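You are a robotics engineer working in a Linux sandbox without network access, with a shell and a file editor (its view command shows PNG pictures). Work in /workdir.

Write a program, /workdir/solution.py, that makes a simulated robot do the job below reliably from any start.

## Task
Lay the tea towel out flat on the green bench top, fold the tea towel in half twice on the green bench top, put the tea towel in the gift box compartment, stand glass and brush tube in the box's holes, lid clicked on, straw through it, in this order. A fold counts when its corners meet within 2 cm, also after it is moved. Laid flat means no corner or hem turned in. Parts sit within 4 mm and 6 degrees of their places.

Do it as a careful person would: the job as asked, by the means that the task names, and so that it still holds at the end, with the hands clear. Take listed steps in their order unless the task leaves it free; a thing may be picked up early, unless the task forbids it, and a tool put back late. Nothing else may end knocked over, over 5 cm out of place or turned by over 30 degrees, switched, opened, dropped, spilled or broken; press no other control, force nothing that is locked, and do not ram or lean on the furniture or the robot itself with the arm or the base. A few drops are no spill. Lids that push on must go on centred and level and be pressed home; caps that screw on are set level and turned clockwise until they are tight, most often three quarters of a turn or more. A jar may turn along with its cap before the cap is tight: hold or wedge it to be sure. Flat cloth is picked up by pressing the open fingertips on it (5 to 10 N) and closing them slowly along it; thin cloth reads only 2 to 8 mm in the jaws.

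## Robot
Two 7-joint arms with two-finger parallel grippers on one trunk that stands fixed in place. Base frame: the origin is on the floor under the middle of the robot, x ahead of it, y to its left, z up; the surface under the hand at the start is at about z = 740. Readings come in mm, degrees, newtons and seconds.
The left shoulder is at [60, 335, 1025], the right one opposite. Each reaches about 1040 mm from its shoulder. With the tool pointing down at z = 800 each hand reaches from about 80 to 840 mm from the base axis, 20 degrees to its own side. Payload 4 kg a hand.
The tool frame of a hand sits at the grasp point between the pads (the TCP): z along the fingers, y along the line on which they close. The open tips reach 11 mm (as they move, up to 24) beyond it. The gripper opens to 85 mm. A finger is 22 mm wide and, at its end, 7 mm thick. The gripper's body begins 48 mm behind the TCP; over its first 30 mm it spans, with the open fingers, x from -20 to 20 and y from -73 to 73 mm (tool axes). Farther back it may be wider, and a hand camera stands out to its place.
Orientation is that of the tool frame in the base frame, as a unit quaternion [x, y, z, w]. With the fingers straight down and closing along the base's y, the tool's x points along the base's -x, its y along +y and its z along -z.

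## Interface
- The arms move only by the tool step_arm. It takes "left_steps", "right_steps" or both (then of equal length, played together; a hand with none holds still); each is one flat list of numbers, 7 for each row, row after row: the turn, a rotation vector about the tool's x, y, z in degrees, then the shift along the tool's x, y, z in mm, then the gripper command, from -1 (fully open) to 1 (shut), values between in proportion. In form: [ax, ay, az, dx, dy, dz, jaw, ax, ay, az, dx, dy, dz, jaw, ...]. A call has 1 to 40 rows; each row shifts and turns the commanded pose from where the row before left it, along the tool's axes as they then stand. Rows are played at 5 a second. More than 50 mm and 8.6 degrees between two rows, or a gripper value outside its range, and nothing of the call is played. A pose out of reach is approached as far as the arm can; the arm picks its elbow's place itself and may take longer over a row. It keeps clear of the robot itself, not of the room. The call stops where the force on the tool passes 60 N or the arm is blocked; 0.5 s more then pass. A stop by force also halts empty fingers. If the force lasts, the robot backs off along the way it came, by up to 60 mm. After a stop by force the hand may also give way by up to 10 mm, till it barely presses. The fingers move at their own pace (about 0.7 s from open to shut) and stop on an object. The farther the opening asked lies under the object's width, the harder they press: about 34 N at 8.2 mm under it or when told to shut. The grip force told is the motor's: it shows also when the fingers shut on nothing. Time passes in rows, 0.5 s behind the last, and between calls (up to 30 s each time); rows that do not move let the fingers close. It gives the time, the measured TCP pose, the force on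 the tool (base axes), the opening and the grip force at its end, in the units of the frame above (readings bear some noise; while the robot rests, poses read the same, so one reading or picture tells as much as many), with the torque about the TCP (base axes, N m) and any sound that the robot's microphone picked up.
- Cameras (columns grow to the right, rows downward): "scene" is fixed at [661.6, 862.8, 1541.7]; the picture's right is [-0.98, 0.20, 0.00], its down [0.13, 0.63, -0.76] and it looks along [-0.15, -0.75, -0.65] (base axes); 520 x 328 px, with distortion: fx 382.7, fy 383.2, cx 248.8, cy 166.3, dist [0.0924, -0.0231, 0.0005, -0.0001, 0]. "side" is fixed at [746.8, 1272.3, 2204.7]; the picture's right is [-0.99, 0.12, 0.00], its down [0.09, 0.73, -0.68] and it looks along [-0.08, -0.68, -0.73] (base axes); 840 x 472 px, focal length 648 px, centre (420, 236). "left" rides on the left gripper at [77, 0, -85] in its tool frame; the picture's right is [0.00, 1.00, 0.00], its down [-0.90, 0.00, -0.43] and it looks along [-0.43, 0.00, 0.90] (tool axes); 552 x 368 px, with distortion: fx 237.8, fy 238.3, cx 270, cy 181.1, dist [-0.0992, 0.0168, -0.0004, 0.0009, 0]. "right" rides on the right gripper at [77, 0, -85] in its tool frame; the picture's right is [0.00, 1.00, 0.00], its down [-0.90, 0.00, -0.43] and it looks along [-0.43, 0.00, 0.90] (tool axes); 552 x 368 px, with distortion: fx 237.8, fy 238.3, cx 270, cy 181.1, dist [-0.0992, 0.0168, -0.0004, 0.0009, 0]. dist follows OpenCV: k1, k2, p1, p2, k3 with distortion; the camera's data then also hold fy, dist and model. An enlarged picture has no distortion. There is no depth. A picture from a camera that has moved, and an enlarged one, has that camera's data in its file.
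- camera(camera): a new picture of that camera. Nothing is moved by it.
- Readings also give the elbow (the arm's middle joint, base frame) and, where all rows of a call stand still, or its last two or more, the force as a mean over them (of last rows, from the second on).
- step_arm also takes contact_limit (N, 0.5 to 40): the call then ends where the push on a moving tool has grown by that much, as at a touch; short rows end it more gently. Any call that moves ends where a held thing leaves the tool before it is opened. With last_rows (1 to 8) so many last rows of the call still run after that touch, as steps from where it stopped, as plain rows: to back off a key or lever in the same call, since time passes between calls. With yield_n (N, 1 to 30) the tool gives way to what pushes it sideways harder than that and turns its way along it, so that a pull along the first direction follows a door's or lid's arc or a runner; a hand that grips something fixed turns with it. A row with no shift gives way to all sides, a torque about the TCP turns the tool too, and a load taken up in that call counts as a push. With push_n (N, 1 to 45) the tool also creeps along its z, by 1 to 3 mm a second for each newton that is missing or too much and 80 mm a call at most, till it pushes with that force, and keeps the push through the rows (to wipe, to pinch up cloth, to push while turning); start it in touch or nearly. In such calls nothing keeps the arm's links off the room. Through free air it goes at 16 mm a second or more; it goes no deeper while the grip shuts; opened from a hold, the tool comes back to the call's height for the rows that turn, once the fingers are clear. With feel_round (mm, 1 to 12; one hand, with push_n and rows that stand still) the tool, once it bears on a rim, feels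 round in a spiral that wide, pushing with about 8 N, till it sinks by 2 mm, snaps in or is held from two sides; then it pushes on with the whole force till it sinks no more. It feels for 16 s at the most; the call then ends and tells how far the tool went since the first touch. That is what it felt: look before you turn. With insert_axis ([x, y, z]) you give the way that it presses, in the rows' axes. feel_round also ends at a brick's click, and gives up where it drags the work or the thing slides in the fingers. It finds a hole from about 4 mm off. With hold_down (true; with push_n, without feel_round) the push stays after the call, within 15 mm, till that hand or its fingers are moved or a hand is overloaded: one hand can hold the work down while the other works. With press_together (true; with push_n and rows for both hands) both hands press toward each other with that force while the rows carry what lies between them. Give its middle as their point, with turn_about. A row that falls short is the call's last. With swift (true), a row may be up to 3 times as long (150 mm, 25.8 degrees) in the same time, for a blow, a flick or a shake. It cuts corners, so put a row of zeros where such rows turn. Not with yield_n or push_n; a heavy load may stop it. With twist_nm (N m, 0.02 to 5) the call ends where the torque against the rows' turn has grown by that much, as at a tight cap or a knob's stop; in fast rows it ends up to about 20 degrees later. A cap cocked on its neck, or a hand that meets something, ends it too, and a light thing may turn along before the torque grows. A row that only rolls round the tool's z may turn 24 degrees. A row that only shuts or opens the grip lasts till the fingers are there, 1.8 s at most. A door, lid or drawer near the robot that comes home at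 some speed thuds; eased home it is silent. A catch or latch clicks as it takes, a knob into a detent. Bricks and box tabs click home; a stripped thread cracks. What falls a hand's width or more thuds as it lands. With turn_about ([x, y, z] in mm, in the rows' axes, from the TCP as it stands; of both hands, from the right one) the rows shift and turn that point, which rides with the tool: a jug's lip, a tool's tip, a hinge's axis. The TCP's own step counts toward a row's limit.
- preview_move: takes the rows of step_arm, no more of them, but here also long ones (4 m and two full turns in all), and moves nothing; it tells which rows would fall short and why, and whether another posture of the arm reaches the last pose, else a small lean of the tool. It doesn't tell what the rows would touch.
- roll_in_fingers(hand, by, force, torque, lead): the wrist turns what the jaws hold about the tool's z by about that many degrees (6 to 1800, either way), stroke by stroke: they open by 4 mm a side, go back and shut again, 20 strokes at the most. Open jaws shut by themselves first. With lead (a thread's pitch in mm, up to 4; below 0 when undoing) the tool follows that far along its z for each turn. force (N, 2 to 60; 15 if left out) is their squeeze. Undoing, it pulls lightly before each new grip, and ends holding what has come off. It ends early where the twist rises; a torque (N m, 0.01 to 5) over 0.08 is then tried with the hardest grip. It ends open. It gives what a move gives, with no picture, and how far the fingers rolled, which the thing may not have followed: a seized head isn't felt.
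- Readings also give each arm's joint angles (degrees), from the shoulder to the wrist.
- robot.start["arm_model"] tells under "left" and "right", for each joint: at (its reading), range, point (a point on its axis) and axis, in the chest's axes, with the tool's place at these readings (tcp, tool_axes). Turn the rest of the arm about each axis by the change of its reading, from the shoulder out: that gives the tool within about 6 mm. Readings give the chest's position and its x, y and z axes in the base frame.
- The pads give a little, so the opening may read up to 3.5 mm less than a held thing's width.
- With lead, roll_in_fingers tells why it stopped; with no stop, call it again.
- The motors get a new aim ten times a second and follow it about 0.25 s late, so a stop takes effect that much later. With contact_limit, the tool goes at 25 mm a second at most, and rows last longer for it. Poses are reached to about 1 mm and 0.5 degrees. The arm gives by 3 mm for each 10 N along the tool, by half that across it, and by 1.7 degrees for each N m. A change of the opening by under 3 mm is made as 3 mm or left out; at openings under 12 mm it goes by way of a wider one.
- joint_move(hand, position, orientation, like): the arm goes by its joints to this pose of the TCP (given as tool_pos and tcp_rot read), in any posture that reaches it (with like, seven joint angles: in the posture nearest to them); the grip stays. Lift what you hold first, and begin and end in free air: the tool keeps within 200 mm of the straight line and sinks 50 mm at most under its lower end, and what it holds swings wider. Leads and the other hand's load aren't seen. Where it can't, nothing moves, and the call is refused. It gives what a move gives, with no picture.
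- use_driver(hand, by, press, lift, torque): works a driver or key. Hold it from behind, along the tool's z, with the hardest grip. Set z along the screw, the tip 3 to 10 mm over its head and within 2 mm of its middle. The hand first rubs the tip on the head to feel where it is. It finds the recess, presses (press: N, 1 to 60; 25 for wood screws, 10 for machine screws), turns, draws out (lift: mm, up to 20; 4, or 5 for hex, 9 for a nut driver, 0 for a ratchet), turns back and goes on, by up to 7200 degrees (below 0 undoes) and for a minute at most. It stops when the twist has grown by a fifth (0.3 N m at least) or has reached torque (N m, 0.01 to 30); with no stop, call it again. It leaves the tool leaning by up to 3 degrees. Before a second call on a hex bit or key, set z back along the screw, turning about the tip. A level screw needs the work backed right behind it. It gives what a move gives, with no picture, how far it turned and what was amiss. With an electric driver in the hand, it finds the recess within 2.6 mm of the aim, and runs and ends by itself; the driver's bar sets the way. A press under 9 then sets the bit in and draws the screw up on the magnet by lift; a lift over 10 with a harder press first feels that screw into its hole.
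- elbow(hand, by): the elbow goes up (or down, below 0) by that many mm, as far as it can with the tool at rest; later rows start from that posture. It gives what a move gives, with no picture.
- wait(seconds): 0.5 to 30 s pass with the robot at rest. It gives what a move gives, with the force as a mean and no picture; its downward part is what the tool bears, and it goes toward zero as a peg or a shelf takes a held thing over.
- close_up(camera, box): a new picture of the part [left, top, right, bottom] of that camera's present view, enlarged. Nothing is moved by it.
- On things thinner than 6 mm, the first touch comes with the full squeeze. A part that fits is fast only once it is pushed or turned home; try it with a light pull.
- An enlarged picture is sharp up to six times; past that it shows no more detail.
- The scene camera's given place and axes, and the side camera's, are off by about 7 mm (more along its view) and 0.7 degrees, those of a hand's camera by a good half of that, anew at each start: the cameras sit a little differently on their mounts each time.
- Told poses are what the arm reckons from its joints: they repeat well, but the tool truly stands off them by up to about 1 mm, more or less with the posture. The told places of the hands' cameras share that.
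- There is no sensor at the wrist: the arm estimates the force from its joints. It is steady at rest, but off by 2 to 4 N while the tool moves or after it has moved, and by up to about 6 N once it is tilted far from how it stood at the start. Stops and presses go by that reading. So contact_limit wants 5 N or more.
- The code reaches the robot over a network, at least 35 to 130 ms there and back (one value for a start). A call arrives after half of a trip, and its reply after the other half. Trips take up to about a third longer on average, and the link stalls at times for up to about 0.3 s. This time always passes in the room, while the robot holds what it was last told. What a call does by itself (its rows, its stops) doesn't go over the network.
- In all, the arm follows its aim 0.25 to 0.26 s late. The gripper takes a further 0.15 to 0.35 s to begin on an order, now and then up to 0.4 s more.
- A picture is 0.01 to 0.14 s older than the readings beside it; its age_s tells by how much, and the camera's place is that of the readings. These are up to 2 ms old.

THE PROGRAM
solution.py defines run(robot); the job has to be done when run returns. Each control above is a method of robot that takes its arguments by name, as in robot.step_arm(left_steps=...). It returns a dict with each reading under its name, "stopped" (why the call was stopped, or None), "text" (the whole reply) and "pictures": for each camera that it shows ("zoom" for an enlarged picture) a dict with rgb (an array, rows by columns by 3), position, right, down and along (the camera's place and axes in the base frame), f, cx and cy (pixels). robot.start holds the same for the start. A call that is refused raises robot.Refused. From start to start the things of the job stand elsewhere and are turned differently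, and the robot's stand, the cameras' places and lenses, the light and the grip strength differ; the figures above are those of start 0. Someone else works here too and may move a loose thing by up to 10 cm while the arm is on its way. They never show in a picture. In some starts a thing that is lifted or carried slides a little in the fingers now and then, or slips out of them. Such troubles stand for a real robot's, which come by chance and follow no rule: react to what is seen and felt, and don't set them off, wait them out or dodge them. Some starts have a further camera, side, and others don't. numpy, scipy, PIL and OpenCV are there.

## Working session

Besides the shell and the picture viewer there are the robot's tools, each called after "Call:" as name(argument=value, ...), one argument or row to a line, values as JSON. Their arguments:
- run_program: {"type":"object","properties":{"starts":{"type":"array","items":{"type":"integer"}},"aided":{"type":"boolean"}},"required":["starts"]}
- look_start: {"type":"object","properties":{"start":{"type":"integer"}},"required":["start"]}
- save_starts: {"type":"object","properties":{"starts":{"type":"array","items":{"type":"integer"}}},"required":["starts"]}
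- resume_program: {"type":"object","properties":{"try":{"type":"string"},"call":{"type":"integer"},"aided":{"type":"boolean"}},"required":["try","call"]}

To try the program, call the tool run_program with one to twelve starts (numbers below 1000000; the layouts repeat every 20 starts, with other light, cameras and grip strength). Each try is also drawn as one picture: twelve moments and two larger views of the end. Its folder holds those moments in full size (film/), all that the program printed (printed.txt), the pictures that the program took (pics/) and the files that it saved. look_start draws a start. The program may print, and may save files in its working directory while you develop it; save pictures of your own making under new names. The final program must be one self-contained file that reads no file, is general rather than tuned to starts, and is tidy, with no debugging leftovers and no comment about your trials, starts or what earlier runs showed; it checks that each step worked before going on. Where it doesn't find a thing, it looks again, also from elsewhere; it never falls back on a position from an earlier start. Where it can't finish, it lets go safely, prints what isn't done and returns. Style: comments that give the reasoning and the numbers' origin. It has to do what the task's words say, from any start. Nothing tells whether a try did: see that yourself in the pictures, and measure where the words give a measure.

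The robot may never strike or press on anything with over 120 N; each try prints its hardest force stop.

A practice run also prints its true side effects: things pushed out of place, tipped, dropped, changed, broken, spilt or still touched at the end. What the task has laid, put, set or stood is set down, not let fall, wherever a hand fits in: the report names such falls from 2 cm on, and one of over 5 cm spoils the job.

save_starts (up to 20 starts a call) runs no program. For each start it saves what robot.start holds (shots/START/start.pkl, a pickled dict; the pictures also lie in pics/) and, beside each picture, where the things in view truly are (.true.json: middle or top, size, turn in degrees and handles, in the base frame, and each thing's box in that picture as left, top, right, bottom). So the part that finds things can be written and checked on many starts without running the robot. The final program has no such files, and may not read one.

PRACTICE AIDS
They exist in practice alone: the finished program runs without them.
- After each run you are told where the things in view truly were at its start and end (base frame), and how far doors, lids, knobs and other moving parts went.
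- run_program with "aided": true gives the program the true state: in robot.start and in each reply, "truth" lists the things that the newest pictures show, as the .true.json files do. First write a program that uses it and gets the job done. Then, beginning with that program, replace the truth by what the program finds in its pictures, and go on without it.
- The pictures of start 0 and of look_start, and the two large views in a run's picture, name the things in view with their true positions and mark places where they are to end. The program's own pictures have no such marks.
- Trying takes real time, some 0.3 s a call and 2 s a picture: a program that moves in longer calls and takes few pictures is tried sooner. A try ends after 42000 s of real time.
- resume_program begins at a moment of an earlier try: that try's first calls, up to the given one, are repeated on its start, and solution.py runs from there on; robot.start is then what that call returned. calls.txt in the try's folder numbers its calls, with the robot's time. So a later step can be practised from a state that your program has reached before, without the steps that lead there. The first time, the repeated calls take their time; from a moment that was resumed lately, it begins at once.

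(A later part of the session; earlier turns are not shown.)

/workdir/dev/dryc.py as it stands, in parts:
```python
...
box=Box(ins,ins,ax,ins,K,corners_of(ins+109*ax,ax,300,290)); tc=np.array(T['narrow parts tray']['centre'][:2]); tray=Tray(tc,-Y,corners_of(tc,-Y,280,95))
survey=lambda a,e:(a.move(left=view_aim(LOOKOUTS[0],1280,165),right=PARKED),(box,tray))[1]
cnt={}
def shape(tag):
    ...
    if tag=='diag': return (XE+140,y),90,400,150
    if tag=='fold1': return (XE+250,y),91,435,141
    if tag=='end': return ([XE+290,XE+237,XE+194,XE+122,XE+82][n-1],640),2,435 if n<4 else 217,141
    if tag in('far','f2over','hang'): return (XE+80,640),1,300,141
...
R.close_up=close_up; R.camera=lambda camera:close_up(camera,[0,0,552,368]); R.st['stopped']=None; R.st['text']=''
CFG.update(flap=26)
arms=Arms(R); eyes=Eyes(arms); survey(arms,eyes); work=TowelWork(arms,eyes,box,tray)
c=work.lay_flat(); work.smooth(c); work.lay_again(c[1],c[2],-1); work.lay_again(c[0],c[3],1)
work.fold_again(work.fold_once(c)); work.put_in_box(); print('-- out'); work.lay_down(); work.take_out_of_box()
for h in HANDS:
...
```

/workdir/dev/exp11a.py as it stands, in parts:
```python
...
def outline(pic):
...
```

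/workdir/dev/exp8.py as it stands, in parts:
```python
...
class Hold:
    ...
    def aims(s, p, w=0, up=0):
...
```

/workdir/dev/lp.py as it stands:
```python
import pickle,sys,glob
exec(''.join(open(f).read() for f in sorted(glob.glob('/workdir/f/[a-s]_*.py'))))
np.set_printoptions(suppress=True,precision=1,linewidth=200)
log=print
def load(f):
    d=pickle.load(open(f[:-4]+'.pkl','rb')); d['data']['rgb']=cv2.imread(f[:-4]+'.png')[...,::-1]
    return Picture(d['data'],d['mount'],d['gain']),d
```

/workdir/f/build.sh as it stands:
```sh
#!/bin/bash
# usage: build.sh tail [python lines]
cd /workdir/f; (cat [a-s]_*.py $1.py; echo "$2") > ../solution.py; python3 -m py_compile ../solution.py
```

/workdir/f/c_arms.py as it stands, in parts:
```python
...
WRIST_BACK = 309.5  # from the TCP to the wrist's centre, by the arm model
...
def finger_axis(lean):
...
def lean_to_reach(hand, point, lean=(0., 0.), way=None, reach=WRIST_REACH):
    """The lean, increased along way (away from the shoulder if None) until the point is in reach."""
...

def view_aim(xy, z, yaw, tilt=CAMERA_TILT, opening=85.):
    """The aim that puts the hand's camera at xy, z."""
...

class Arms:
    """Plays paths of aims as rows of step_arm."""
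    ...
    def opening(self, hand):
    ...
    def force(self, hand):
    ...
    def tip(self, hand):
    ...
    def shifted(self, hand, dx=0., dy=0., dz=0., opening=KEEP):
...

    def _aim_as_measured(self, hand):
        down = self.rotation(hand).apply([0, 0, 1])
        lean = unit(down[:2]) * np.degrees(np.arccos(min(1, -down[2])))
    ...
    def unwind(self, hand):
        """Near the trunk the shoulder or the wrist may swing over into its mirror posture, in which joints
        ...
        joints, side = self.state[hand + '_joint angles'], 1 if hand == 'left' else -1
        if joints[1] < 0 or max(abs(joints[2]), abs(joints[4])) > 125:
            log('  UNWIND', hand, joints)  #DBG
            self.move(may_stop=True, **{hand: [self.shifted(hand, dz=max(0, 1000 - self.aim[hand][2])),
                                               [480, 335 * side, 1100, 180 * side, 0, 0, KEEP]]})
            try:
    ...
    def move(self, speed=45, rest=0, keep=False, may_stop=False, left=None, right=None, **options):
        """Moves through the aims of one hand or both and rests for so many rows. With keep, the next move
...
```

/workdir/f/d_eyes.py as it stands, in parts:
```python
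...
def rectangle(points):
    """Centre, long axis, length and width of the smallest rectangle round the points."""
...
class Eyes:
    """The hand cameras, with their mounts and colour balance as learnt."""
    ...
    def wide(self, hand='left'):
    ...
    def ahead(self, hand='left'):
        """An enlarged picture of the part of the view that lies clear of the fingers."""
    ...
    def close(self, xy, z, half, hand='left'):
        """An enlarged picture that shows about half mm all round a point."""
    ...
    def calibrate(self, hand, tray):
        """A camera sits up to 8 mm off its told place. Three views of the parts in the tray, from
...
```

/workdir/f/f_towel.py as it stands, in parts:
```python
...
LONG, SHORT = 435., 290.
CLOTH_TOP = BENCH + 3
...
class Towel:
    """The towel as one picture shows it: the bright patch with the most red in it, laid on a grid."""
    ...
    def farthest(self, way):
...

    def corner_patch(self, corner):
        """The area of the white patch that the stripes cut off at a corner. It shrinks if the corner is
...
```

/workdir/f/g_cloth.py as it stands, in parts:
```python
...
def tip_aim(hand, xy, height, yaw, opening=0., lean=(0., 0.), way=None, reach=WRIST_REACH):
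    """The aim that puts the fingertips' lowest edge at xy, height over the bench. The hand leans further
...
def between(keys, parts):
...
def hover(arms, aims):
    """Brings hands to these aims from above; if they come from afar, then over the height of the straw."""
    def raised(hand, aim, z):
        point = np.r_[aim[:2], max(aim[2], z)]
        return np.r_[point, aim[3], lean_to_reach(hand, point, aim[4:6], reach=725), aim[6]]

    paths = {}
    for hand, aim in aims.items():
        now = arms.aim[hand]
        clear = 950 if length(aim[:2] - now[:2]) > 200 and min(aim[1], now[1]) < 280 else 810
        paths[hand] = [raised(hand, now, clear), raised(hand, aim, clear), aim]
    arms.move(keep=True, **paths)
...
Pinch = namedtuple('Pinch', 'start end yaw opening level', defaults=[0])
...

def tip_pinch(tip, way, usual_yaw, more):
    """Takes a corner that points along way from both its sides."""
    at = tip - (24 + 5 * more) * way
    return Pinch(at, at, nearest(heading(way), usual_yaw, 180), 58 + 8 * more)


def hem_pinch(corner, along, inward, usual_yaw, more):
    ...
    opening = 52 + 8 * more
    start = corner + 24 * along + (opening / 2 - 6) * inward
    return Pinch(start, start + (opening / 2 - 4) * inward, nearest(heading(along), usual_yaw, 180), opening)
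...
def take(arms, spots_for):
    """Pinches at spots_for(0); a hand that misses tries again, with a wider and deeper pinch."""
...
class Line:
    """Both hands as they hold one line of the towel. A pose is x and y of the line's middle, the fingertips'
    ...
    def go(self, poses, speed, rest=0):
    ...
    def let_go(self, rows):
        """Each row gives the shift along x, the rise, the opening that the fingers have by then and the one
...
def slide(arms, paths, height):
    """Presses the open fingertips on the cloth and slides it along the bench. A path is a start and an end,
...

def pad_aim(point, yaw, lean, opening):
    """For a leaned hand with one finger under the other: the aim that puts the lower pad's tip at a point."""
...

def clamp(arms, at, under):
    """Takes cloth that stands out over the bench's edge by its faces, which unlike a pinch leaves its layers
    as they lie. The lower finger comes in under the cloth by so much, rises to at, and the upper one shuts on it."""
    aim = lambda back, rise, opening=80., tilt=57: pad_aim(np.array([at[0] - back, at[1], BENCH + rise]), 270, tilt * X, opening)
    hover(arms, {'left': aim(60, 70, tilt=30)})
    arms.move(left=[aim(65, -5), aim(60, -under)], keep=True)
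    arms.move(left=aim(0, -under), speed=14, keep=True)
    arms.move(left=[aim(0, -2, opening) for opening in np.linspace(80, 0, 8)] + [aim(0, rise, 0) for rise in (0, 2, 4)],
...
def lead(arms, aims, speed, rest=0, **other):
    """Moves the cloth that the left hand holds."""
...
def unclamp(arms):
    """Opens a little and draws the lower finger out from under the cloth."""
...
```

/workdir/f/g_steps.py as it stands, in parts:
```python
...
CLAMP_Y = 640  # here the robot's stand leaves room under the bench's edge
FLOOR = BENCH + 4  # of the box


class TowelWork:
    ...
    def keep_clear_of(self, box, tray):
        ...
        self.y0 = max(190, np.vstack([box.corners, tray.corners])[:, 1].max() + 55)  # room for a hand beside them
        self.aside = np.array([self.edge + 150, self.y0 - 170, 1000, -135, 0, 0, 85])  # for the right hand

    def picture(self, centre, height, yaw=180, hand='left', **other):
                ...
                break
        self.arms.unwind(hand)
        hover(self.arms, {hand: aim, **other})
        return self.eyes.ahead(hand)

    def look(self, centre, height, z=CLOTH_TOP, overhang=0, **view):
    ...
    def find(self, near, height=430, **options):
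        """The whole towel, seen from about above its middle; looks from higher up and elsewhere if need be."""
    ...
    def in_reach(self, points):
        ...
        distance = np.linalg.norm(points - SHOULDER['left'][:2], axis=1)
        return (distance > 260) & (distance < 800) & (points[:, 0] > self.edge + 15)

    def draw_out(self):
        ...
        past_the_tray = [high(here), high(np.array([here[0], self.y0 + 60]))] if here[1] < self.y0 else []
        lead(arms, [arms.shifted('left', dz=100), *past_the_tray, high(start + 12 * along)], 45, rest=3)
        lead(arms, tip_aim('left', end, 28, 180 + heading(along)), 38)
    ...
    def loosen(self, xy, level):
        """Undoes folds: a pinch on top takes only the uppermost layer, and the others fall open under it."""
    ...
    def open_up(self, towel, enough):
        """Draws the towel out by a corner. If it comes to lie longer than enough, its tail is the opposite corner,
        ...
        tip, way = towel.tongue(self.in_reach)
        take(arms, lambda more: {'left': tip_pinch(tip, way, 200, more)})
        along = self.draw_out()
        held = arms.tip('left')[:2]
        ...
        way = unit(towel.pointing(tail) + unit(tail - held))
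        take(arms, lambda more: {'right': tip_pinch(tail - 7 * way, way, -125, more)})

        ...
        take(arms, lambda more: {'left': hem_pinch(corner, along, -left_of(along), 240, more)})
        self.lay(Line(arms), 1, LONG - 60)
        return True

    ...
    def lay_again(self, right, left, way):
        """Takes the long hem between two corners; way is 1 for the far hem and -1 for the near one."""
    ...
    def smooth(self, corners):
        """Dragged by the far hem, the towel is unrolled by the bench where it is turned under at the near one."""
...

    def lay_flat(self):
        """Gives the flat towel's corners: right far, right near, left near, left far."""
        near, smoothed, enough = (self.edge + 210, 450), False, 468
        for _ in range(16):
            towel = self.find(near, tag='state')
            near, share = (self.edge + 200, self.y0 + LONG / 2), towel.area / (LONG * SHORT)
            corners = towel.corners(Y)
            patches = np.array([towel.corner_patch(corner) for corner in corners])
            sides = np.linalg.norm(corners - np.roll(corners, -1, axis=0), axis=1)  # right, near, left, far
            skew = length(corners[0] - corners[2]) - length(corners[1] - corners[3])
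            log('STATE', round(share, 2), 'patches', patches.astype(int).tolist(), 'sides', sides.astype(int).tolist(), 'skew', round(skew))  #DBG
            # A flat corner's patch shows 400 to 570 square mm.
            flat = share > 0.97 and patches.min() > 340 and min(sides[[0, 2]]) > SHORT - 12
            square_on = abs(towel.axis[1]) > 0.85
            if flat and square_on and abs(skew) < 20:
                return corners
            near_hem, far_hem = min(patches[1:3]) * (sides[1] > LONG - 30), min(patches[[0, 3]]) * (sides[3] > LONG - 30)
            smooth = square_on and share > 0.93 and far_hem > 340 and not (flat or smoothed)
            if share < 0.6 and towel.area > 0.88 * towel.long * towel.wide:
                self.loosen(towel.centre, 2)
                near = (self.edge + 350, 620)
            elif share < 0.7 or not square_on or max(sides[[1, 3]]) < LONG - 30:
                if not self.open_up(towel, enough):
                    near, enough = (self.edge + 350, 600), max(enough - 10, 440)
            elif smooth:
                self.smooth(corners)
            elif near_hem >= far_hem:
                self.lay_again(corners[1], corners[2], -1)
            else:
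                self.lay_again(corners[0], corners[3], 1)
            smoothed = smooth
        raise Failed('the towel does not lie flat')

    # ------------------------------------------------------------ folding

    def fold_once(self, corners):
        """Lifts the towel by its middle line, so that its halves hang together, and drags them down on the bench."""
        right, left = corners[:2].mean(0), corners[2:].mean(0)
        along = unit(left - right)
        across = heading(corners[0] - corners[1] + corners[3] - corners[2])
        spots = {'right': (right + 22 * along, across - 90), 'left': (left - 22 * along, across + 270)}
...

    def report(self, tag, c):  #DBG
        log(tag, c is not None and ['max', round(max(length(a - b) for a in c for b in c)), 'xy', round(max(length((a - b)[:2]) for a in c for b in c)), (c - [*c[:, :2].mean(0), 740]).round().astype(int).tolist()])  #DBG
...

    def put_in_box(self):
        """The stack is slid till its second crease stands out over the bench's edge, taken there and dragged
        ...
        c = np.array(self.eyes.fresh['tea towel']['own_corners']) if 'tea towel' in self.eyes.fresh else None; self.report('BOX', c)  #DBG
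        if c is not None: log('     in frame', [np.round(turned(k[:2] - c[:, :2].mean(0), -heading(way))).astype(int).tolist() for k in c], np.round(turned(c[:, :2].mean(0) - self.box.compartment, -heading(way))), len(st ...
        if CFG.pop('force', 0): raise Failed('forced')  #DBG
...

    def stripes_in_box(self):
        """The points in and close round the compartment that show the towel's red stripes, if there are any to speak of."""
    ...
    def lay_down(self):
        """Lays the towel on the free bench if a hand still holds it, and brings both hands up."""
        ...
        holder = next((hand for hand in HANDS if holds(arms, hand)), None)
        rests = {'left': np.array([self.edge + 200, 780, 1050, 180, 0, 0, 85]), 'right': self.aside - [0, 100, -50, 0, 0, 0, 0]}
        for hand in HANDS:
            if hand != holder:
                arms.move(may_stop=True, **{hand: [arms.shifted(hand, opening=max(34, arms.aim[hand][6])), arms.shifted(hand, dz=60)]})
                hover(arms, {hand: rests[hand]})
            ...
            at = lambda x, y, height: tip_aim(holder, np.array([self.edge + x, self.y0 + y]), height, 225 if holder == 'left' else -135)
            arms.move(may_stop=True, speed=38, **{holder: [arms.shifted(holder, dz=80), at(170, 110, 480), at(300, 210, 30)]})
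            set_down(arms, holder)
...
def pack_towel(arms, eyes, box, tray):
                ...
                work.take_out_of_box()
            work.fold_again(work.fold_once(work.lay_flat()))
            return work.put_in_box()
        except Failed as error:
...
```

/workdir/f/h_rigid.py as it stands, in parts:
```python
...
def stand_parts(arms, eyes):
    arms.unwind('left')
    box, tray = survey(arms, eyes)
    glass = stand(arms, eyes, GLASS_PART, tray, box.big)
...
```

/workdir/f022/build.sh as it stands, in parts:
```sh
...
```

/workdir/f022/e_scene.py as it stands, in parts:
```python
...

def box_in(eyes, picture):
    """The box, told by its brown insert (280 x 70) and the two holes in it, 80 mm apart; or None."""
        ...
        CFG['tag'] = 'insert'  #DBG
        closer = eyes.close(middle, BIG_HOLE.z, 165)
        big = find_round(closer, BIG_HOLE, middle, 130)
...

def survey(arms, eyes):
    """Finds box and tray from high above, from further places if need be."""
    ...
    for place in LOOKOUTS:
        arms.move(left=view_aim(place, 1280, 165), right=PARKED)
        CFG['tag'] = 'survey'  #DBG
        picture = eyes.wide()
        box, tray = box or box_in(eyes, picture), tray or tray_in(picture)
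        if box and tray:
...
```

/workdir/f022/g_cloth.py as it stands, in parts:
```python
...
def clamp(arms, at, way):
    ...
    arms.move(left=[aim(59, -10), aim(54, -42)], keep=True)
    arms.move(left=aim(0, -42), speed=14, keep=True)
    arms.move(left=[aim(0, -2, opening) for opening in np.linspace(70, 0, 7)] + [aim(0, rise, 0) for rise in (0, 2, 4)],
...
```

View /workdir/v/m.png

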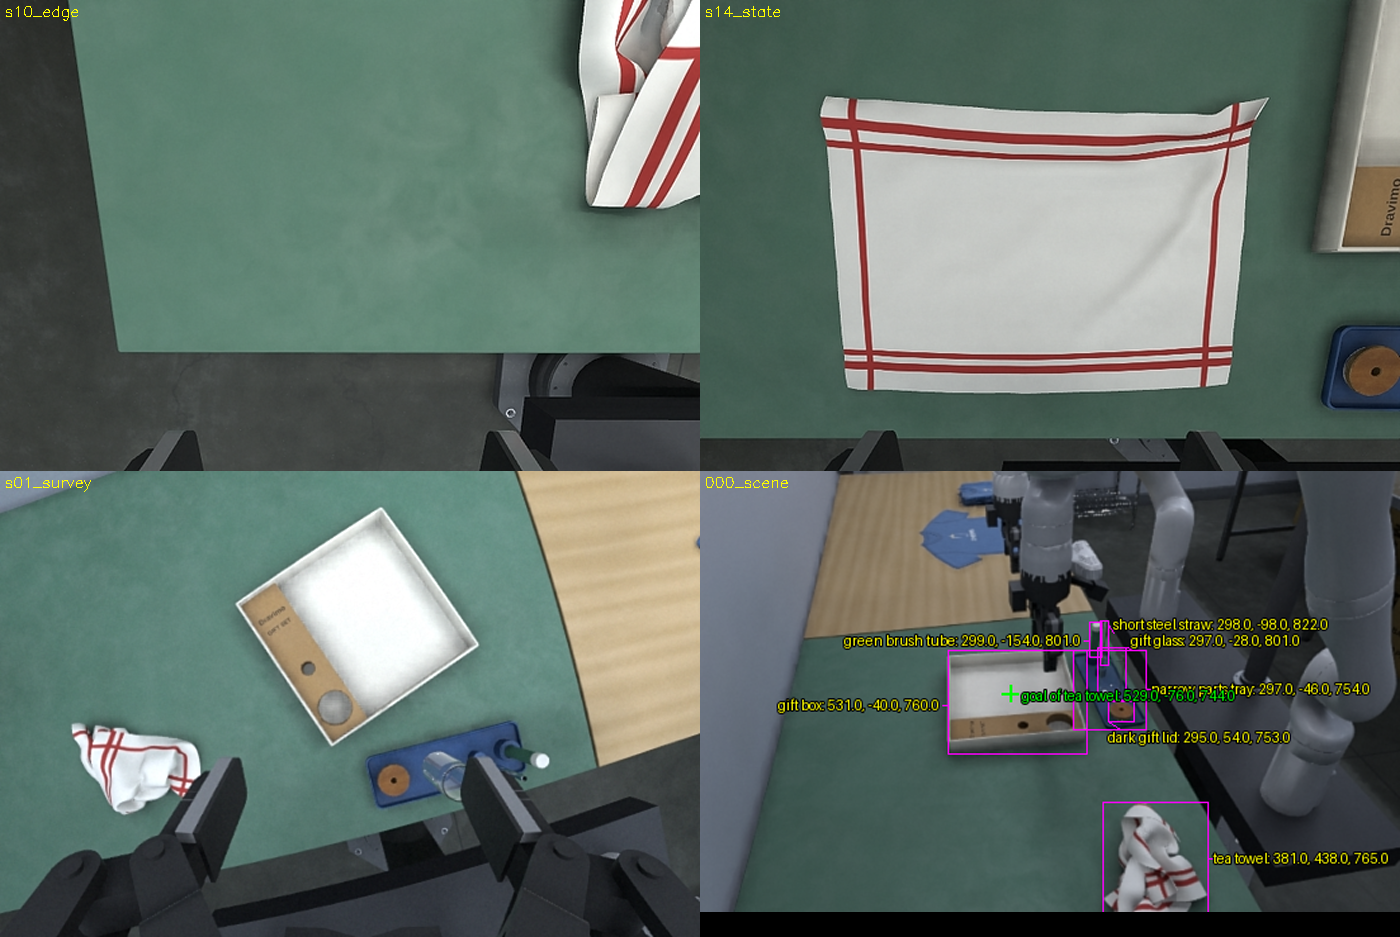

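```bash
cd /workdir; cp -r f f023
python - <<'E'
import re
def sub(f,a,b,n=1):
    s=open(f).read(); assert s.count(a)>=1,(f,a); assert n==0 or s.count(a)==n,(f,a,s.count(a)); open(f,'w').write(s.replace(a,b))
c='f/c_arms.py'
sub(c,'''    def _aim_as_measured(self, hand):
''','''    def lifted(self, hand, z):
        """The present aim, raised to the height z at least; the hand leans further if the reach asks for it."""
        return raised(hand, self.aim[hand], z)

    def _aim_as_measured(self, hand):
''')
sub(c,'''def view_aim(xy''','''def raised(hand, aim, z):
    point = np.r_[aim[:2], max(aim[2], z)]
    return np.r_[point, aim[3], lean_to_reach(hand, point, aim[4:6], reach=715), aim[6]]


def view_aim(xy''')
sub(c,'''{hand: [self.shifted(hand, dz=max(0, 1000 - self.aim[hand][2])),
                                               [480, 335 * side, 1100, 180 * side, 0, 0, KEEP]]})''','''{hand: [self.lifted(hand, 950), [480, 335 * side, 1100, 180 * side, 0, 0, KEEP]]})''')
g='f/g_cloth.py'
sub(g,'''    def raised(hand, aim, z):
        point = np.r_[aim[:2], max(aim[2], z)]
        return np.r_[point, aim[3], lean_to_reach(hand, point, aim[4:6], reach=725), aim[6]]

    paths = {}
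    for hand, aim in aims.items():
        now = arms.aim[hand]
''','''    paths = {}
    for hand, aim in aims.items():
        arms.unwind(hand)
        now = arms.aim[hand]
''')
sub(g,'''def tip_pinch(tip, way, usual_yaw, more):
    """Takes a corner that points along way from both its sides."""
    at = tip - (24 + 5 * more) * way
    return Pinch(at, at, nearest(heading(way), usual_yaw, 180), 58 + 8 * more)
''','''def tip_pinch(tip, way, yaw, more):
    """Takes a corner that points along way from both its sides."""
    at = tip - (24 + 5 * more) * way
    return Pinch(at, at, yaw, 58 + 8 * more)
''')
sub(g,"start = corner + 24 * along +","start = corner + 27 * along +")
sub(g,'''def pad_aim(''','''def iron(arms, corners):
    """Strokes each corner outward with the shut fingertips, just over the cloth; that unrolls a curled one."""
    paths = []
    for k, corner in enumerate(corners):
        out = unit(unit(corner - corners[k - 1]) + unit(corner - corners[k - 3]))
        yaw = nearest(heading(out) + 90, 180 + heading(corner - SHOULDER['left'][:2]), 180)
        paths += [tip_aim('left', corner + ahead * out, height, yaw) for ahead, height in ((-58, 45), (-58, 10), (-48, 2.8), (12, 2.8), (20, 45))]
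    hover(arms, {'left': paths[0]})
    arms.move(left=paths, speed=[45, 25, 13, 16, 45] * len(corners))


def pad_aim(''')
sub(g,"def clamp(arms, at, under):","def clamp(arms, at):")
sub(g,"The lower finger comes in under the cloth by so much, rises to at,","The lower finger comes in well under the cloth, which may droop, rises to at,")
sub(g,"aim(60, -under)","aim(60, -42)"); sub(g,"aim(0, -under)","aim(0, -42)")

s='f/g_steps.py'
sub(s,"self.y0 - 170, 1000, -135","self.y0 - 280, 1030, -135")
sub(s,"        self.arms.unwind(hand)\n","")
sub(s,"(distance < 800)","(distance < 715)")
sub(s,"[arms.shifted('left', dz=100), *past_the_tray","[arms.lifted('left', BENCH + 150), *past_the_tray")
sub(s,'''        take(arms, lambda more: {'left': tip_pinch(tip, way, 200, more)})
''','''        # The corner has to point to the camera's side, which leads in the drag; else the cloth wraps round the fingers.
        middle = 180 + heading(tip - SHOULDER['left'][:2])  # of the wrist's range
        yaw = np.clip(nearest(180 + heading(way), middle), middle - 155, middle + 155)
        take(arms, lambda more: {'left': tip_pinch(tip, way, yaw, more)})
''')
sub(s,"tip_pinch(tail - 7 * way, way, -125, more)","tip_pinch(tail - 7 * way, way, nearest(heading(way), -125, 180), more)")
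sub(s,"LONG - 60)\n        return True","LONG - 63)\n        return True")
t=open(s).read()
a=t.index("    def lay_flat(self):"); b=t.index("    def report(self")
t=t[:a]+'''    def lay_flat(self):
        """Gives the flat towel's corners: right far, right near, left near, left far."""
        near, enough, touch_ups = (self.edge + 210, 450), 468, []
        for _ in range(CFG['loops']):
            towel = self.find(near, tag='state')
            near, share = (self.edge + 200, self.y0 + LONG / 2), towel.area / (LONG * SHORT)
            corners = towel.corners(Y)
            patches = np.array([towel.corner_patch(corner) for corner in corners])
            sides = np.linalg.norm(corners - np.roll(corners, -1, axis=0), axis=1)  # right, near, left, far
            skew = length(corners[0] - corners[2]) - length(corners[1] - corners[3])
            log('STATE', round(share, 2), 'patches', patches.astype(int).tolist(), 'sides', sides.astype(int).tolist(), 'skew', round(skew), touch_ups)  #DBG
            square_on = abs(towel.axis[1]) > 0.85
            near_hem, far_hem = min(patches[1:3]) * (sides[1] > LONG - 30), min(patches[[0, 3]]) * (sides[3] > LONG - 30)
            # A flat corner's patch shows 400 to 570 square mm.
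            flat = share > 0.97 and patches.min() > 340 and min(sides[[0, 2]]) > SHORT - 12
            if square_on and share > 0.96 and 'ironed' not in touch_ups:
                iron(self.arms, towel.frame(Y))
                touch_ups.append('ironed')
                continue
            if square_on and flat and abs(skew) < 20:
                return corners
            if square_on and share > 0.93 and far_hem > 340 and not flat and 'smoothed' not in touch_ups:
                self.smooth(corners)
                touch_ups.append('smoothed')
                continue
            touch_ups = []
            if share < 0.6 and towel.area > 0.88 * towel.long * towel.wide:
                self.loosen(towel.centre, 2)
                near = (self.edge + 350, 620)
            elif share < 0.7 or not square_on or max(sides[[1, 3]]) < LONG - 30:
                if not self.open_up(towel, enough):
                    near, enough = (self.edge + 350, 600), max(enough - 10, 440)
            elif near_hem >= far_hem:
                self.lay_again(corners[1], corners[2], -1)
            else:
                self.lay_again(corners[0], corners[3], 1)
        raise Failed('the towel does not lie flat')

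    # ------------------------------------------------------------ folding

    def fold_once(self, corners):
        """Lifts the towel by its middle line, so that its halves hang together, and drags them over the bench's
        edge, which keeps their corners from turning in."""
        right, left = corners[:2].mean(0), corners[2:].mean(0)
        along = unit(left - right)
        across = heading(corners[0] - corners[1] + corners[3] - corners[2])
        spots = {'right': (right + 22 * along, across - 90), 'left': (left - 22 * along, across + 270)}
        take(self.arms, lambda more: {hand: Pinch(at, at, yaw, 46) for hand, (at, yaw) in spots.items()})
        line = Line(self.arms)
        y, tilt = self.y0 + LONG / 2, CFG['tilt']
        at = lambda x, height, tilt: [self.edge + x, y, height, 90, line.span - 2, -tilt]
        line.go([[KEEP, KEEP, 160, KEEP, line.span - 2, 0], at(20, 160, 0), at(-34, 155, 0)], 36, rest=3)
        line.go([at(-34, 75, 12), at(40, 55, 25), at(120, 35, tilt), at(190, 20, tilt), at(215, 12, tilt)], 20)
        if tilt > 25:
            line.let_go([(0, 0, 0, 26)] + [(0.57 * up, 0.82 * up, 26, 26) for up in (2, 6, 20, 45, 85)])
        else:
            line.let_go([(2, 0, 0, 24), (12, 0, 24, 30), (24, 2, 30, 30), (38, 6, 30, 30), (45, 25, 30, 30), (45, 70, 30, 30)])
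        strip = self.find((self.edge + 160, y), 380, tag='fold1')
        k = strip.corners(Y); log('FOLD1', tilt, round(strip.long), round(strip.wide), [round(length(k[i] - k[i - 1])) for i in range(4)], 'patches', [int(strip.corner_patch(q)) for q in k[1:3]], strip.true is not None and sorted(np.round(a - b).tolist() for i, a in enumerate(strip.true) for b in strip.true[:i] if length(a - b) < 150))  #DBG
        if strip.long > LONG + 30 or strip.wide > SHORT / 2 + 25:
            raise Failed('the first fold is askew')
        return strip

    def at_edge(self, x, z):
        """The folded towel where it lies before the place for taking it, about x ahead."""
        towel = self.look((x, CLAMP_Y), 400, z, overhang=50, yaw=250, right=self.aside, tag='end')
        return towel if towel.seen and towel.whole else self.find((x, CLAMP_Y), z=z, overhang=50, tag='end')

    def strip_to_edge(self, strip):
        """Slides the strip round, its hems to the left, and on till 24 mm of it stand out over the bench's edge.
        Gives the left corner of that end."""
        yaw = nearest(heading(strip.axis), 90, 180) + 90
        slide(self.arms, {'left': [[*strip.centre, yaw], [self.edge + 290, CLAMP_Y - 20, 90]]}, 0.5)
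        x, ends = self.edge + 290, [self.edge + 20, self.edge - 24]  # the first pull also straightens it
        for attempt in range(5):
            strip = self.at_edge(x, CLOTH_TOP)
            corners = strip.corners(X)[:2]
            axis = rectangle(strip.outline[strip.outline[:, 0] < corners[:, 0].min() + 230])[1]
            middle, along, end = corners.mean(0), toward(nearest(heading(axis), 0, 90)), ends[min(attempt, 1)]
            log('  end', corners.round().tolist(), 'along', heading(along))  #DBG
            # An end that droops seems to reach only just beyond the edge.
            if attempt > 1 and end - 8 < middle[0] < self.edge and abs(middle[1] - CLAMP_Y) < 30:
                return corners[1]
            slide(self.arms, {'left': [[*(middle + 55 * along), 180 + heading(along)], [end + 55, CLAMP_Y, 180]]}, 0.5)
            x = end + LONG / 2
        raise Failed("the towel could not be slid to the bench's edge")

    def fold_again(self, strip):
        """A pinch would shift the layers. So one end of the strip is taken where it stands out over the
        bench's edge, and laid over on the other end."""
        arms, edge = self.arms, self.edge
        beside = 62  # from the hems to the fingers; nearer to them, the corners flop over
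        at = np.array([edge - 6, self.strip_to_edge(strip)[1] - beside])
        clamp(arms, at)
        held = lambda xy, height, tilt: tip_aim('left', xy, height, 270, lean=tilt * X)
        arc = lambda keys: [held(at + ahead * X, height, tilt) for ahead, height, tilt in between(keys, 3)]
        # First back, which draws the other end within reach of a hand that points toward the robot.
        lead(arms, arc([(0, 8, 57), (-64, 60, 55), (-142, 100, 50), (-85, 170, 20), (-10, 165, 0), (95, 110, -12)]), 30, rest=2)
        CFG['tag'] = 'far'  #DBG
        rest = Towel(self.eyes.close(at + 215 * X, BENCH + 7, 125), at + 215 * X, at[0] + 175, z=BENCH + 7)
        if not rest.seen:
            raise Failed("the strip's other end was not found")
        corner = rest.farthest(X + Y)
        end = rest.outline[abs(rest.outline[:, 1] - corner[1] + 35) < 25, 0].max()
        goal = np.array([end - 26, corner[1] - beside])  # the flap in the jaws lands 26 mm beyond them
        log('  far', corner, end, 'goal', goal, np.array(self.eyes.fresh.get('tea towel', {}).get('own_corners', 0)).astype(int).tolist())  #DBG
        # The flap has to fall forward, so the hand leans as far as its wrist can follow while it draws out.
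        wrist = lambda tilt: length([*(goal + 26 * X), BENCH + 20] - (WRIST_BACK + 24) * finger_axis(-tilt * X) - SHOULDER['left'])
        tilt = next((tilt for tilt in range(46, 25, -1) if wrist(tilt) < 712), 25)
        lead(arms, arc([(95, 110, -12), (150, 50, -tilt)]), 30)
        lead(arms, held(goal, 10, -tilt), 14)
        CFG['tag'] = 'f2over'; self.eyes.close(arms.tip('left')[:2], 750, 130); log('     over', tilt, arms.tip('left'), np.array(self.eyes.fresh.get('tea towel', {}).get('own_corners', 0)).astype(int).tolist(), [int(q) for q in arms.state['left_joint angles']])  #DBG
        unclamp(arms)
        stack = self.find(corner - [105, 70], 330, z=BENCH + 10, tag='fold2')
        self.report('FOLD2 %d %d patch %d' % (stack.long, stack.wide, stack.corner_patch(stack.corners(X)[2])), stack.true)  #DBG
        CFG['tag'] = 'f2corner'; self.eyes.close(stack.corners(X)[2], 748, 70)  #DBG
        if stack.long > LONG / 2 + 25 or stack.wide > SHORT / 2 + 25:
            raise Failed('the second fold is askew')
        return stack

    def peek(self, tag):  #DBG
        CFG['tag'] = tag; self.eyes.close(self.arms.tip('left')[:2], self.arms.tip('left')[2], 110); t = self.eyes.fresh.get('tea towel')  #DBG
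        self.report(tag.upper() + ' w %.1f' % self.arms.opening('left'), t and np.array(t['own_corners']))  #DBG

'''+t[b:]
a=t.index("    def put_in_box(self):"); b=t.index("    def stripes_in_box")
t=t[:a]+'''    def corners_to_edge(self, stack):
        """Slides the stack round till its four corners stand out over the bench's edge by 34 mm, its diagonal
        square to that. Gives their place, and the stack's middle as it lies from there along and across the stack."""
        turn = 180 - SLANT - nearest(heading(stack.axis), 0, 180)
        slide(self.arms, {'left': [[*stack.centre, 190 - turn / 2], [self.edge + 155, CLAMP_Y, 190 + turn / 2]]}, CFG['low'])
        for attempt in range(4):
            stack = self.at_edge(self.edge + (100 if attempt else 155), BENCH + 8)
            along = toward(nearest(heading(stack.axis), -SLANT, 180))
            corner = stack.corners(along)[0]
            self.report('STACK %s %d %d %d' % (corner.round(), heading(along), stack.long, stack.wide), stack.true)  #DBG
            if attempt and -42 < corner[0] - self.edge < -12 and abs(corner[1] - CLAMP_Y) < 30:
                return corner
            offset = 85 * along + 70 * left_of(along)
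            goal = [self.edge - 34, CLAMP_Y] + turned(offset, -SLANT - heading(along))
            slide(self.arms, {'left': [[*(corner + offset), 180 + heading(along)], [*goal, 180 - SLANT]]}, CFG['low'])
        raise Failed("the towel could not be slid to the bench's edge")

    def put_in_box(self, stack):
        """Takes the stack by its four corners, which keeps them together, and drags it down into the compartment."""
        arms = self.arms
        at = np.array([self.edge - 6, self.corners_to_edge(stack)[1]])
        hangs = np.hypot(LONG, SHORT) / 2 - 28
        clamp(arms, at)
        self.peek('clamped')  #DBG
        rise = [(0, 8, 57), (-4, 120, 35), (66, hangs + 90, 10)]
        lead(arms, [tip_aim('left', at + ahead * X, height, 270, lean=tilt * X) for ahead, height, tilt in between(rise, 3)], 40)
        self.keep_clear_of(*survey(arms, self.eyes, 'right'))
        arms.move(right=PARKED)
        # The stack can go in two ways round and either side up: the best has the fingers point away from the shoulder.
        middle, outward = self.box.compartment, heading(self.box.compartment - SHOULDER['left'][:2])
        along, side = min(((nearest(heading(self.box.axis) + sign * 90, outward), side) for sign in (1, -1) for side in (1, -1)),
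                          key=lambda choice: abs(choice[0] + choice[1] * SLANT - outward))
        way, yaw = toward(along + side * SLANT), along + side * (SLANT + 90) + 180
        end = middle + 22 * toward(along) - (hangs - 28) / 2 * way  # off the middle, to leave the hand some room
        log('  carry', 'way', heading(way), 'side', side, 'yaw', yaw, 'end', end)  #DBG
        over = lambda ahead, height, tilt: tip_aim('left', end + ahead * way, height, yaw, lean=tilt * way)
        beside_box = tip_aim('left', np.array([end[0], self.y0 + 100]), hangs + 110, (270 + yaw) / 2)
        lead(arms, [beside_box, over(100, hangs + 110, 10), over(hangs + 45, hangs + 85, 10), over(hangs + 45, hangs + 10, 10)], 40, rest=3)
        self.peek('hang')  #DBG
        keys = [(hangs + 45, hangs + 10, 10), (hangs - 20, hangs + 5, 10), (hangs * 0.55, hangs * 0.55, 22), (25, 38, 33), (0, 18, 33)]
        lead(arms, [over(*key) for key in between(keys, 3)], 22)
        self.peek('laid'); log('  laid', [int(q) for q in arms.state['left_joint angles']], arms.force('left'))  #DBG
        unclamp(arms)
        stripes = self.stripes_in_box()
        c = np.array(self.eyes.fresh['tea towel']['own_corners']) if 'tea towel' in self.eyes.fresh else None; self.report('BOX', c)  #DBG
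        if c is not None: log('     in frame', [np.round(turned(k[:2] - c[:, :2].mean(0), -heading(way))).astype(int).tolist() for k in c], 'corner', np.round(turned(c[:, :2].mean(0) - middle, -along)), 'centre', np.round(turned(self.eyes.fresh['tea towel']['centre'][:2] - middle, -along)), 'top', self.eyes.fresh['tea towel']['top_z'], len(stripes) and np.round(rectangle(stripes)[2:]))  #DBG
        CFG['tag'] = 'boxcorner'; self.eyes.close(end - 20 * way, 752, 70)  #DBG
        if not len(stripes):
            raise Failed('the towel is not in the box')

'''+t[b:]
t=t.replace("FLOOR = BENCH + 4  # of the box\n","FLOOR = BENCH + 4  # of the box\nSLANT = heading([LONG, SHORT])  # of the towel's diagonal against its long side\n")
t=t.replace("[arms.shifted(hand, opening=max(34, arms.aim[hand][6])), arms.shifted(hand, dz=60)]})","arms.shifted(hand, opening=max(34, arms.aim[hand][6]))})")
t=t.replace("'right': self.aside - [0, 100, -50, 0, 0, 0, 0]}","'right': np.array(PARKED, float)}")
t=t.replace("[arms.shifted(holder, dz=80), at(170","[arms.lifted(holder, arms.aim[holder][2] + 80), at(170")
t=t.replace("""            work.fold_again(work.fold_once(work.lay_flat()))
            return work.put_in_box()""","""            return work.put_in_box(work.fold_again(work.fold_once(work.lay_flat())))""")
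open(s,'w').write(t)

e='f/e_scene.py'
sub(e,"def box_in(eyes, picture):","def box_in(eyes, picture, hand):")
sub(e,"eyes.close(middle, BIG_HOLE.z, 165)","eyes.close(middle, BIG_HOLE.z, 165, hand)")
sub(e,"def survey(arms, eyes):","def survey(arms, eyes, hand='left'):")
sub(e,'''        arms.move(left=view_aim(place, 1280, 165), right=PARKED)
''','''        arms.unwind(hand)
        arms.move(**{'right': PARKED, hand: view_aim(place, 1280, 165 if hand == 'left' else -195)})
''')
sub(e,"picture = eyes.wide()","picture = eyes.wide(hand)"); sub(e,"box_in(eyes, picture), tray","box_in(eyes, picture, hand), tray")
sub('f/h_rigid.py',"    arms.unwind('left')\n","")
sub('f/f_towel.py','''    def corner_patch(''','''    def frame(self, along):
        """The corners of the rectangle round it, in the same order."""
        return corners_of(self.centre, self.axis * np.sign(self.axis @ along), self.long, self.wide)[[0, 1, 3, 2]]

    def corner_patch(''')
E
cat > f/t_exp2.py <<'E'
def prepare(arms, eyes):
    box, tray = survey(arms, eyes)
    for hand in HANDS:
        if hand == 'right':
            arms.move(left=[420, 450, 1080, 180, 0, 0, 85])
        eyes.calibrate(hand, tray.centre)
    arms.move(right=PARKED)
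    return box, tray


def run(robot):
    try:
        arms = Arms(robot); eyes = Eyes(arms)
        box, tray = prepare(arms, eyes)
        k = int(abs(box.compartment[0] * 7 + tray.centre[1] * 3))
        work = TowelWork(arms, eyes, box, tray)
        for cycle in range(2):
            CFG.update(loops=9, tilt=(35, 15)[(k + cycle) % 2], low=1.5); log('CYCLE', cycle, CFG)
            try:
                if cycle: work.take_out_of_box()
                work.put_in_box(work.fold_again(work.fold_once(work.lay_flat())))
            except Failed as error:
                log('FAILED', error, [l.strip().split(', in ')[1] for l in traceback.format_exc().split('\n') if ', in ' in l][1:])
                work.lay_down()
            log('END', arms.state['time_s'], 'real', round(time.time() - T0))
            if time.time() - T0 > 3600: break
    except Exception: log('LOST', traceback.format_exc())
E
python - <<'E'
s=open('/workdir/dev/dryc.py').read()
s=s.replace("survey=lambda a,e:(a.move(left=view_aim(LOOKOUTS[0],1280,165),right=PARKED),(box,tray))[1]","survey=lambda a,e,h='left':(a.move(**{'right':PARKED,h:view_aim(LOOKOUTS[0],1280,165 if h=='left' else -195)}),(box,tray))[1]")
s=s.replace("if tag=='fold1': return (XE+250,y),91,435,141","if tag=='fold1': return (XE+150,y),91,435,141")
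s=s.replace("if tag=='end': return ([XE+290,XE+237,XE+194,XE+122,XE+82][n-1],640),2,435 if n<4 else 217,141","if tag=='end': return ([XE+290,XE+237,XE+194,XE+155,XE+96][n-1],640),2 if n<4 else -33,435 if n<4 else 217,141")
s=s.replace("CFG.update(flap=26)","CFG.update(loops=9,tilt=int(os.environ.get('TILT',35)),low=1.5)")
s=s.replace("work.fold_again(work.fold_once(c)); work.put_in_box();","work.put_in_box(work.fold_again(work.fold_once(c)));")
s=s.replace("if c is not None","if c is not None")
open('/workdir/dev/dryc.py','w').write(s)
E
python dev/dryc.py 0 2>&1 | cut -c1-200 | tail -70
```

```text
edge 224.5 y0 190
LOOK 2 state t 11.0 real 1 ['whole', 0.24, [405.0, 450.0], 30, 251, 121]
STATE 0.24 patches [501, 499, 506, 501] sides [118, 245, 119, 248] skew 1 []
  UNWIND left [-6.125789882725368, -4.33896626788602, 18.092807349627094, 107.2052630691218, -3.911542710721125, 66.00976451250156, 25.558530453551654]
JOINT MOVE left [-4. 15. -4. 79.  1. 86. -0.]
  UNWOUND [-3.9870463634469573, 14.809537471449323, -4.208454367906537, 79.29672279156229, 1.0599301536940706, 85.92837656668914, -0.1333757482912526]
  PINCH left OK [405.1 450.1] yaw 198 W 52 lean [0. 0.] F 0.0 w 3
LOOK 3 state t 33.2 real 1 ['', 0.54, [474.0, 437.0], 92, 379, 192]
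LOOK 4 state t 35.2 real 1 ['', 0.99, [425.0, 407.0], 92, 435, 290]
LOOK 5 state t 37.400000000000006 real 1 ['', 0.74, [456.0, 430.0], 90, 399, 240]
LOOK 6 state t 39.400000000000006 real 1 ['whole', 1.0, [425.0, 407.0], 92, 436, 291]
STATE 1.0 patches [490, 501, 477, 488] sides [286, 430, 288, 433] skew 0 []
  UNWIND left [-41.04141379129765, -2.3930897939506695, -19.420081303036145, 85.2133418126304, -5.196473479585962, 85.87119570677284, 21.437035296334297]
JOINT MOVE left [-4. 15. -4. 79.  1. 86. -0.]
  UNWOUND [-3.9870463634469573, 14.809537471449323, -4.208454367906537, 79.29672279156229, 1.0599301536940706, 85.92837656668914, -0.1333757482912526]
LOOK 7 state t 61.400000000000006 real 2 ['whole', 1.0, [425.0, 407.0], 92, 436, 291]
STATE 1.0 patches [506, 490, 486, 488] sides [286, 432, 289, 432] skew -1 ['ironed']
  UNWIND left [-41.056843912604236, -7.067270029790059, -19.720228376892777, 109.20933283906233, -7.323539535885104, 66.3849926119022, 23.539286477132993]
JOINT MOVE left [-4. 15. -4. 79.  1. 86. -0.]
  UNWOUND [-3.9870463634469573, 14.809537471449323, -4.208454367906537, 79.29672279156229, 1.0599301536940706, 85.92837656668914, -0.1333757482912526]
  slide [[[531.0, 251.0, -129.0], [586.0, 251.0, -129.0]], [[528.0, 558.0, 180.0], [582.0, 558.0, 180.0]]] F [np.float64(0.0), np.float64(0.0)] [[0.0, 0.0, 0.0], [0.0, 0.0, 0.0]]
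  PINCH right OK [308.5 213.2] yaw -88 W 52 lean [2.  0.1] F 0.0 w 3
  PINCH left OK [294.  591.3] yaw 272 W 52 lean [2.  0.1] F 0.0 w 3
  PINCH right OK [555.2 222.4] yaw -88 W 52 lean [-2.1  4.4] F 0.0 w 3
  PINCH left OK [543.4 600.4] yaw 272 W 52 lean [-2.  -0.1] F 0.0 w 3
  PINCH right OK [432.  212.7] yaw -88 W 46 lean [0. 0.] F 0.0 w 3
  PINCH left OK [418.5 600.8] yaw 272 W 46 lean [-0. -0.] F 0.0 w 3
LOOK 8 fold1 t 130.8 real 5 ['whole', 0.49, [375.0, 407.0], 91, 435, 142]
FOLD1 35 435 142 [434, 137, 434, 140] patches [492, 481] False
  UNWIND left [-9.051304220848241, -10.817807560630332, 9.951023160306482, 122.11819554777617, -2.421475982021969, 57.203685731613255, 20.131855335496613]
JOINT MOVE left [-4. 15. -4. 79.  1. 86. -0.]
  UNWOUND [-3.9870463634469573, 14.809537471449323, -4.208454367906537, 79.29672279156229, 1.0599301536940706, 85.92837656668914, -0.1333757482912526]
  slide [[[375.0, 407.0, 181.0], [514.0, 620.0, 90.0]]] F [np.float64(0.0)] [[0.0, 0.0, 0.0]]
LOOK 9 end t 148.6 real 5 ['whole', 0.49, [515.0, 640.0], 2, 435, 142]
  end [[302.0, 562.0], [296.0, 703.0]] along 1.9525092840194702
  slide [[[353.0, 634.0, 182.0], [300.0, 640.0, 180.0]]] F [np.float64(0.0)] [[0.0, 0.0, 0.0]]
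LOOK 10 end t 159.4 real 6 ['whole', 0.49, [462.0, 640.0], 2, 435, 142]
  end [[249.0, 562.0], [243.0, 703.0]] along 1.9091525077819822
  slide [[[301.0, 634.0, 182.0], [256.0, 640.0, 180.0]]] F [np.float64(0.0)] [[0.0, 0.0, 0.0]]
LOOK 11 end t 170.20000000000002 real 6 ['whole', 0.49, [419.0, 640.0], 2, 435, 142]
  end [[206.0, 562.0], [200.0, 702.0]] along 1.9091525077819822
  CLAMP 3 [0. 0. 0.] [-139, 69, -38, 125, -37, 23, 63]
  far [450. 713.] 451.5 goal [425.5 651. ] 0
     over 46 [425.5 651.  756.5] 0 [-31, 75, -10, 42, 28, 105, -68]
LOOK 14 fold2 t 195.60000000000005 real 7 ['whole', 0.23, [347.0, 640.0], 1, 212, 138]
FOLD2 212 138 patch 497 False
  slide [[[347.0, 640.0, 117.0], [380.0, 640.0, 263.0]]] F [np.float64(0.0)] [[0.0, 0.0, 0.0]]
LOOK 16 end t 210.80000000000004 real 7 ['whole', 0.24, [380.0, 640.0], 147, 215, 140]
STACK [254. 640.] -32 215 139 False
  slide [[[363.0, 653.0, 147.0], [300.0, 651.0, 146.0]]] F [np.float64(0.0)] [[0.0, 0.0, 0.0]]
LOOK 17 end t 223.60000000000005 real 8 ['whole', 0.24, [321.0, 640.0], 147, 215, 140]
STACK [194. 640.] -32 214 140 False
  CLAMP 3 [0. 0. 0.] [-141, 71, -41, 124, -30, 22, 56]
CLAMPED w 3.0 False
  carry way -36.869897645844006 side -1 yaw 53.130102354155994 end [468.8 -15.6]
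HANG w 3.0 False
LAID w 3.0 False
  laid [3, 60, -59, 123, 119, 50, -14] [0. 0. 0.]
BOX False
-- out
  PINCH left OK [529.  -75.9] yaw 139 W 52 lean [ 0. -0.] F 0.0 w 3
-- slip left
  PINCH right OK [556. 223.] yaw -90 W 52 lean [-2.  5.] F 0.0 w 3
  PINCH left OK [542.5 601. ] yaw 270 W 52 lean [-2.  0.] F 0.0 w 3
-- slip right
  PINCH right OK [556. 223.] yaw -90 W 52 lean [-2.  5.] F 0.0 w 3
  PINCH left OK [542.5 601. ] yaw 270 W 52 lean [-2.  0.] F 0.0 w 3
done 351.60000000000014
```

```bash
cd /workdir; sed -i 's/if joints\[1\] < 0 or max/if joints[1] < -25 or max/' f/c_arms.py; for L in 1 2 3 4 8 11 15 19; do echo "== $L"; timeout 100 python dev/dryc.py $L 2>&1 | grep -E "unreach|carry|laid|Error|Failed|done|UNWIND|edge " | cut -c1-170; done
```

```text
== 1
edge 224.5 y0 190
  carry way -56.309932474020215 side 1 yaw 213.69006752597977 end [567.   46.5]
  laid [-1, 48, -29, 109, 41, 0, -88] [0. 0. 0.]
done 342.80000000000024
== 2
edge 224.5 y0 340.53518805838416
unreachable left [279. 326. 767.] 5.0 [-42.  52. -66. 145.  81.  46. -47.]
  carry way -12.43323518809562 side 1 yaw 257.56676481190436 end [564.  108.3]
  laid [49, 44, 29, 121, 32, -16, -145] [0. 0. 0.]
done 343.2000000000001
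== 3
edge 224.5 y0 301.443465963008
unreachable left [279. 287. 767.] 3.0 [-29.  47. -59. 145.  81.  39. -55.]
  carry way -20.815065966367303 side -1 yaw 69.1849340336327 end [526.4 144.4]
  laid [-19, 62, -64, 129, 122, 55, -14] [0. 0. 0.]
done 342.4000000000002
== 4
edge 274.0 y0 273.6551191118093
  carry way -14.250032697803576 side -1 yaw 75.74996730219642 end [574.2  27.6]
  laid [5, 57, -50, 109, 108, 49, -19] [0. 0. 0.]
done 343.2000000000001
== 8
edge 224.5 y0 240.54143737632654
  carry way -44.999999999999986 side 1 yaw 225.0 end [640.7  72. ]
  laid [0, 50, -25, 101, 32, 3, -88] [0. 0. 0.]
done 344.2000000000001
== 11
edge 224.5 y0 296.7832053498904
unreachable left [279. 282. 767.] 3.0 [-27.  45. -56. 145.  81.  37. -56.]
  carry way -9.246112745563252 side -1 yaw 80.75388725443675 end [512.7 103.6]
  laid [-1, 57, -56, 126, 115, 59, -34] [0. 0. 0.]
done 342.2000000000003
== 15
edge 224.5 y0 302.98226870098506
unreachable left [279. 288. 767.] 3.0 [-30.  47. -59. 145.  81.  39. -55.]
  carry way -32.09892725478521 side -1 yaw 57.90107274521479 end [522.  185.2]
  laid [-34, 67, -70, 130, 122, 48, 9] [0. 0. 0.]
done 343.40000000000015
== 19
edge 224.5 y0 295.7567785360987
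unreachable left [279. 281. 767.] 3.0 [-26.  45. -56. 145.  81.  36. -56.]
  carry way -30.510237406115536 side -1 yaw 59.489762593884464 end [511.5 100.4]
  laid [-16, 63, -65, 128, 122, 52, -7] [0. 0. 0.]
done 343.2000000000002
```

```bash
cd /workdir; python - <<'E'
def sub(f,a,b,n=1):
    s=open(f).read(); assert s.count(a)==n,(f,a,s.count(a)); open(f,'w').write(s.replace(a,b))
sub('f/g_cloth.py','''        yaw = nearest(heading(out) + 90, 180 + heading(corner - SHOULDER['left'][:2]), 180)
        paths += [tip_aim('left', corner + ahead * out, height, yaw) for ahead, height in ((-58, 45), (-58, 10), (-48, 2.8), (12, 2.8), (20, 45))]
''','''        reach = corner - SHOULDER['left'][:2]
        yaw = nearest(heading(out) + 90, 180 + heading(reach), 180)
        lean = -max(0, 285 - length(reach)) / 5 * unit(reach)  # the wrist cannot come closer to the shoulder
        paths += [tip_aim('left', corner + ahead * out, height, yaw, lean=lean)
                  for ahead, height in ((-58, 45), (-58, 10), (-48, 2.8), (12, 2.8), (20, 45))]
''')
E
for L in 2 3; do timeout 100 python dev/dryc.py $L 2>&1 | grep -E "unreach|Error|Failed|done|UNWIND" | cut -c1-170; done; TILT=15 timeout 100 python dev/dryc.py 2 2>&1 | grep -E "unreach|Error|Failed|done|UNWIND"; f/build.sh t_exp2; python -c "import solution"
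```

```text
done 343.2000000000001
done 342.4000000000002
done 343.0000000000001
```

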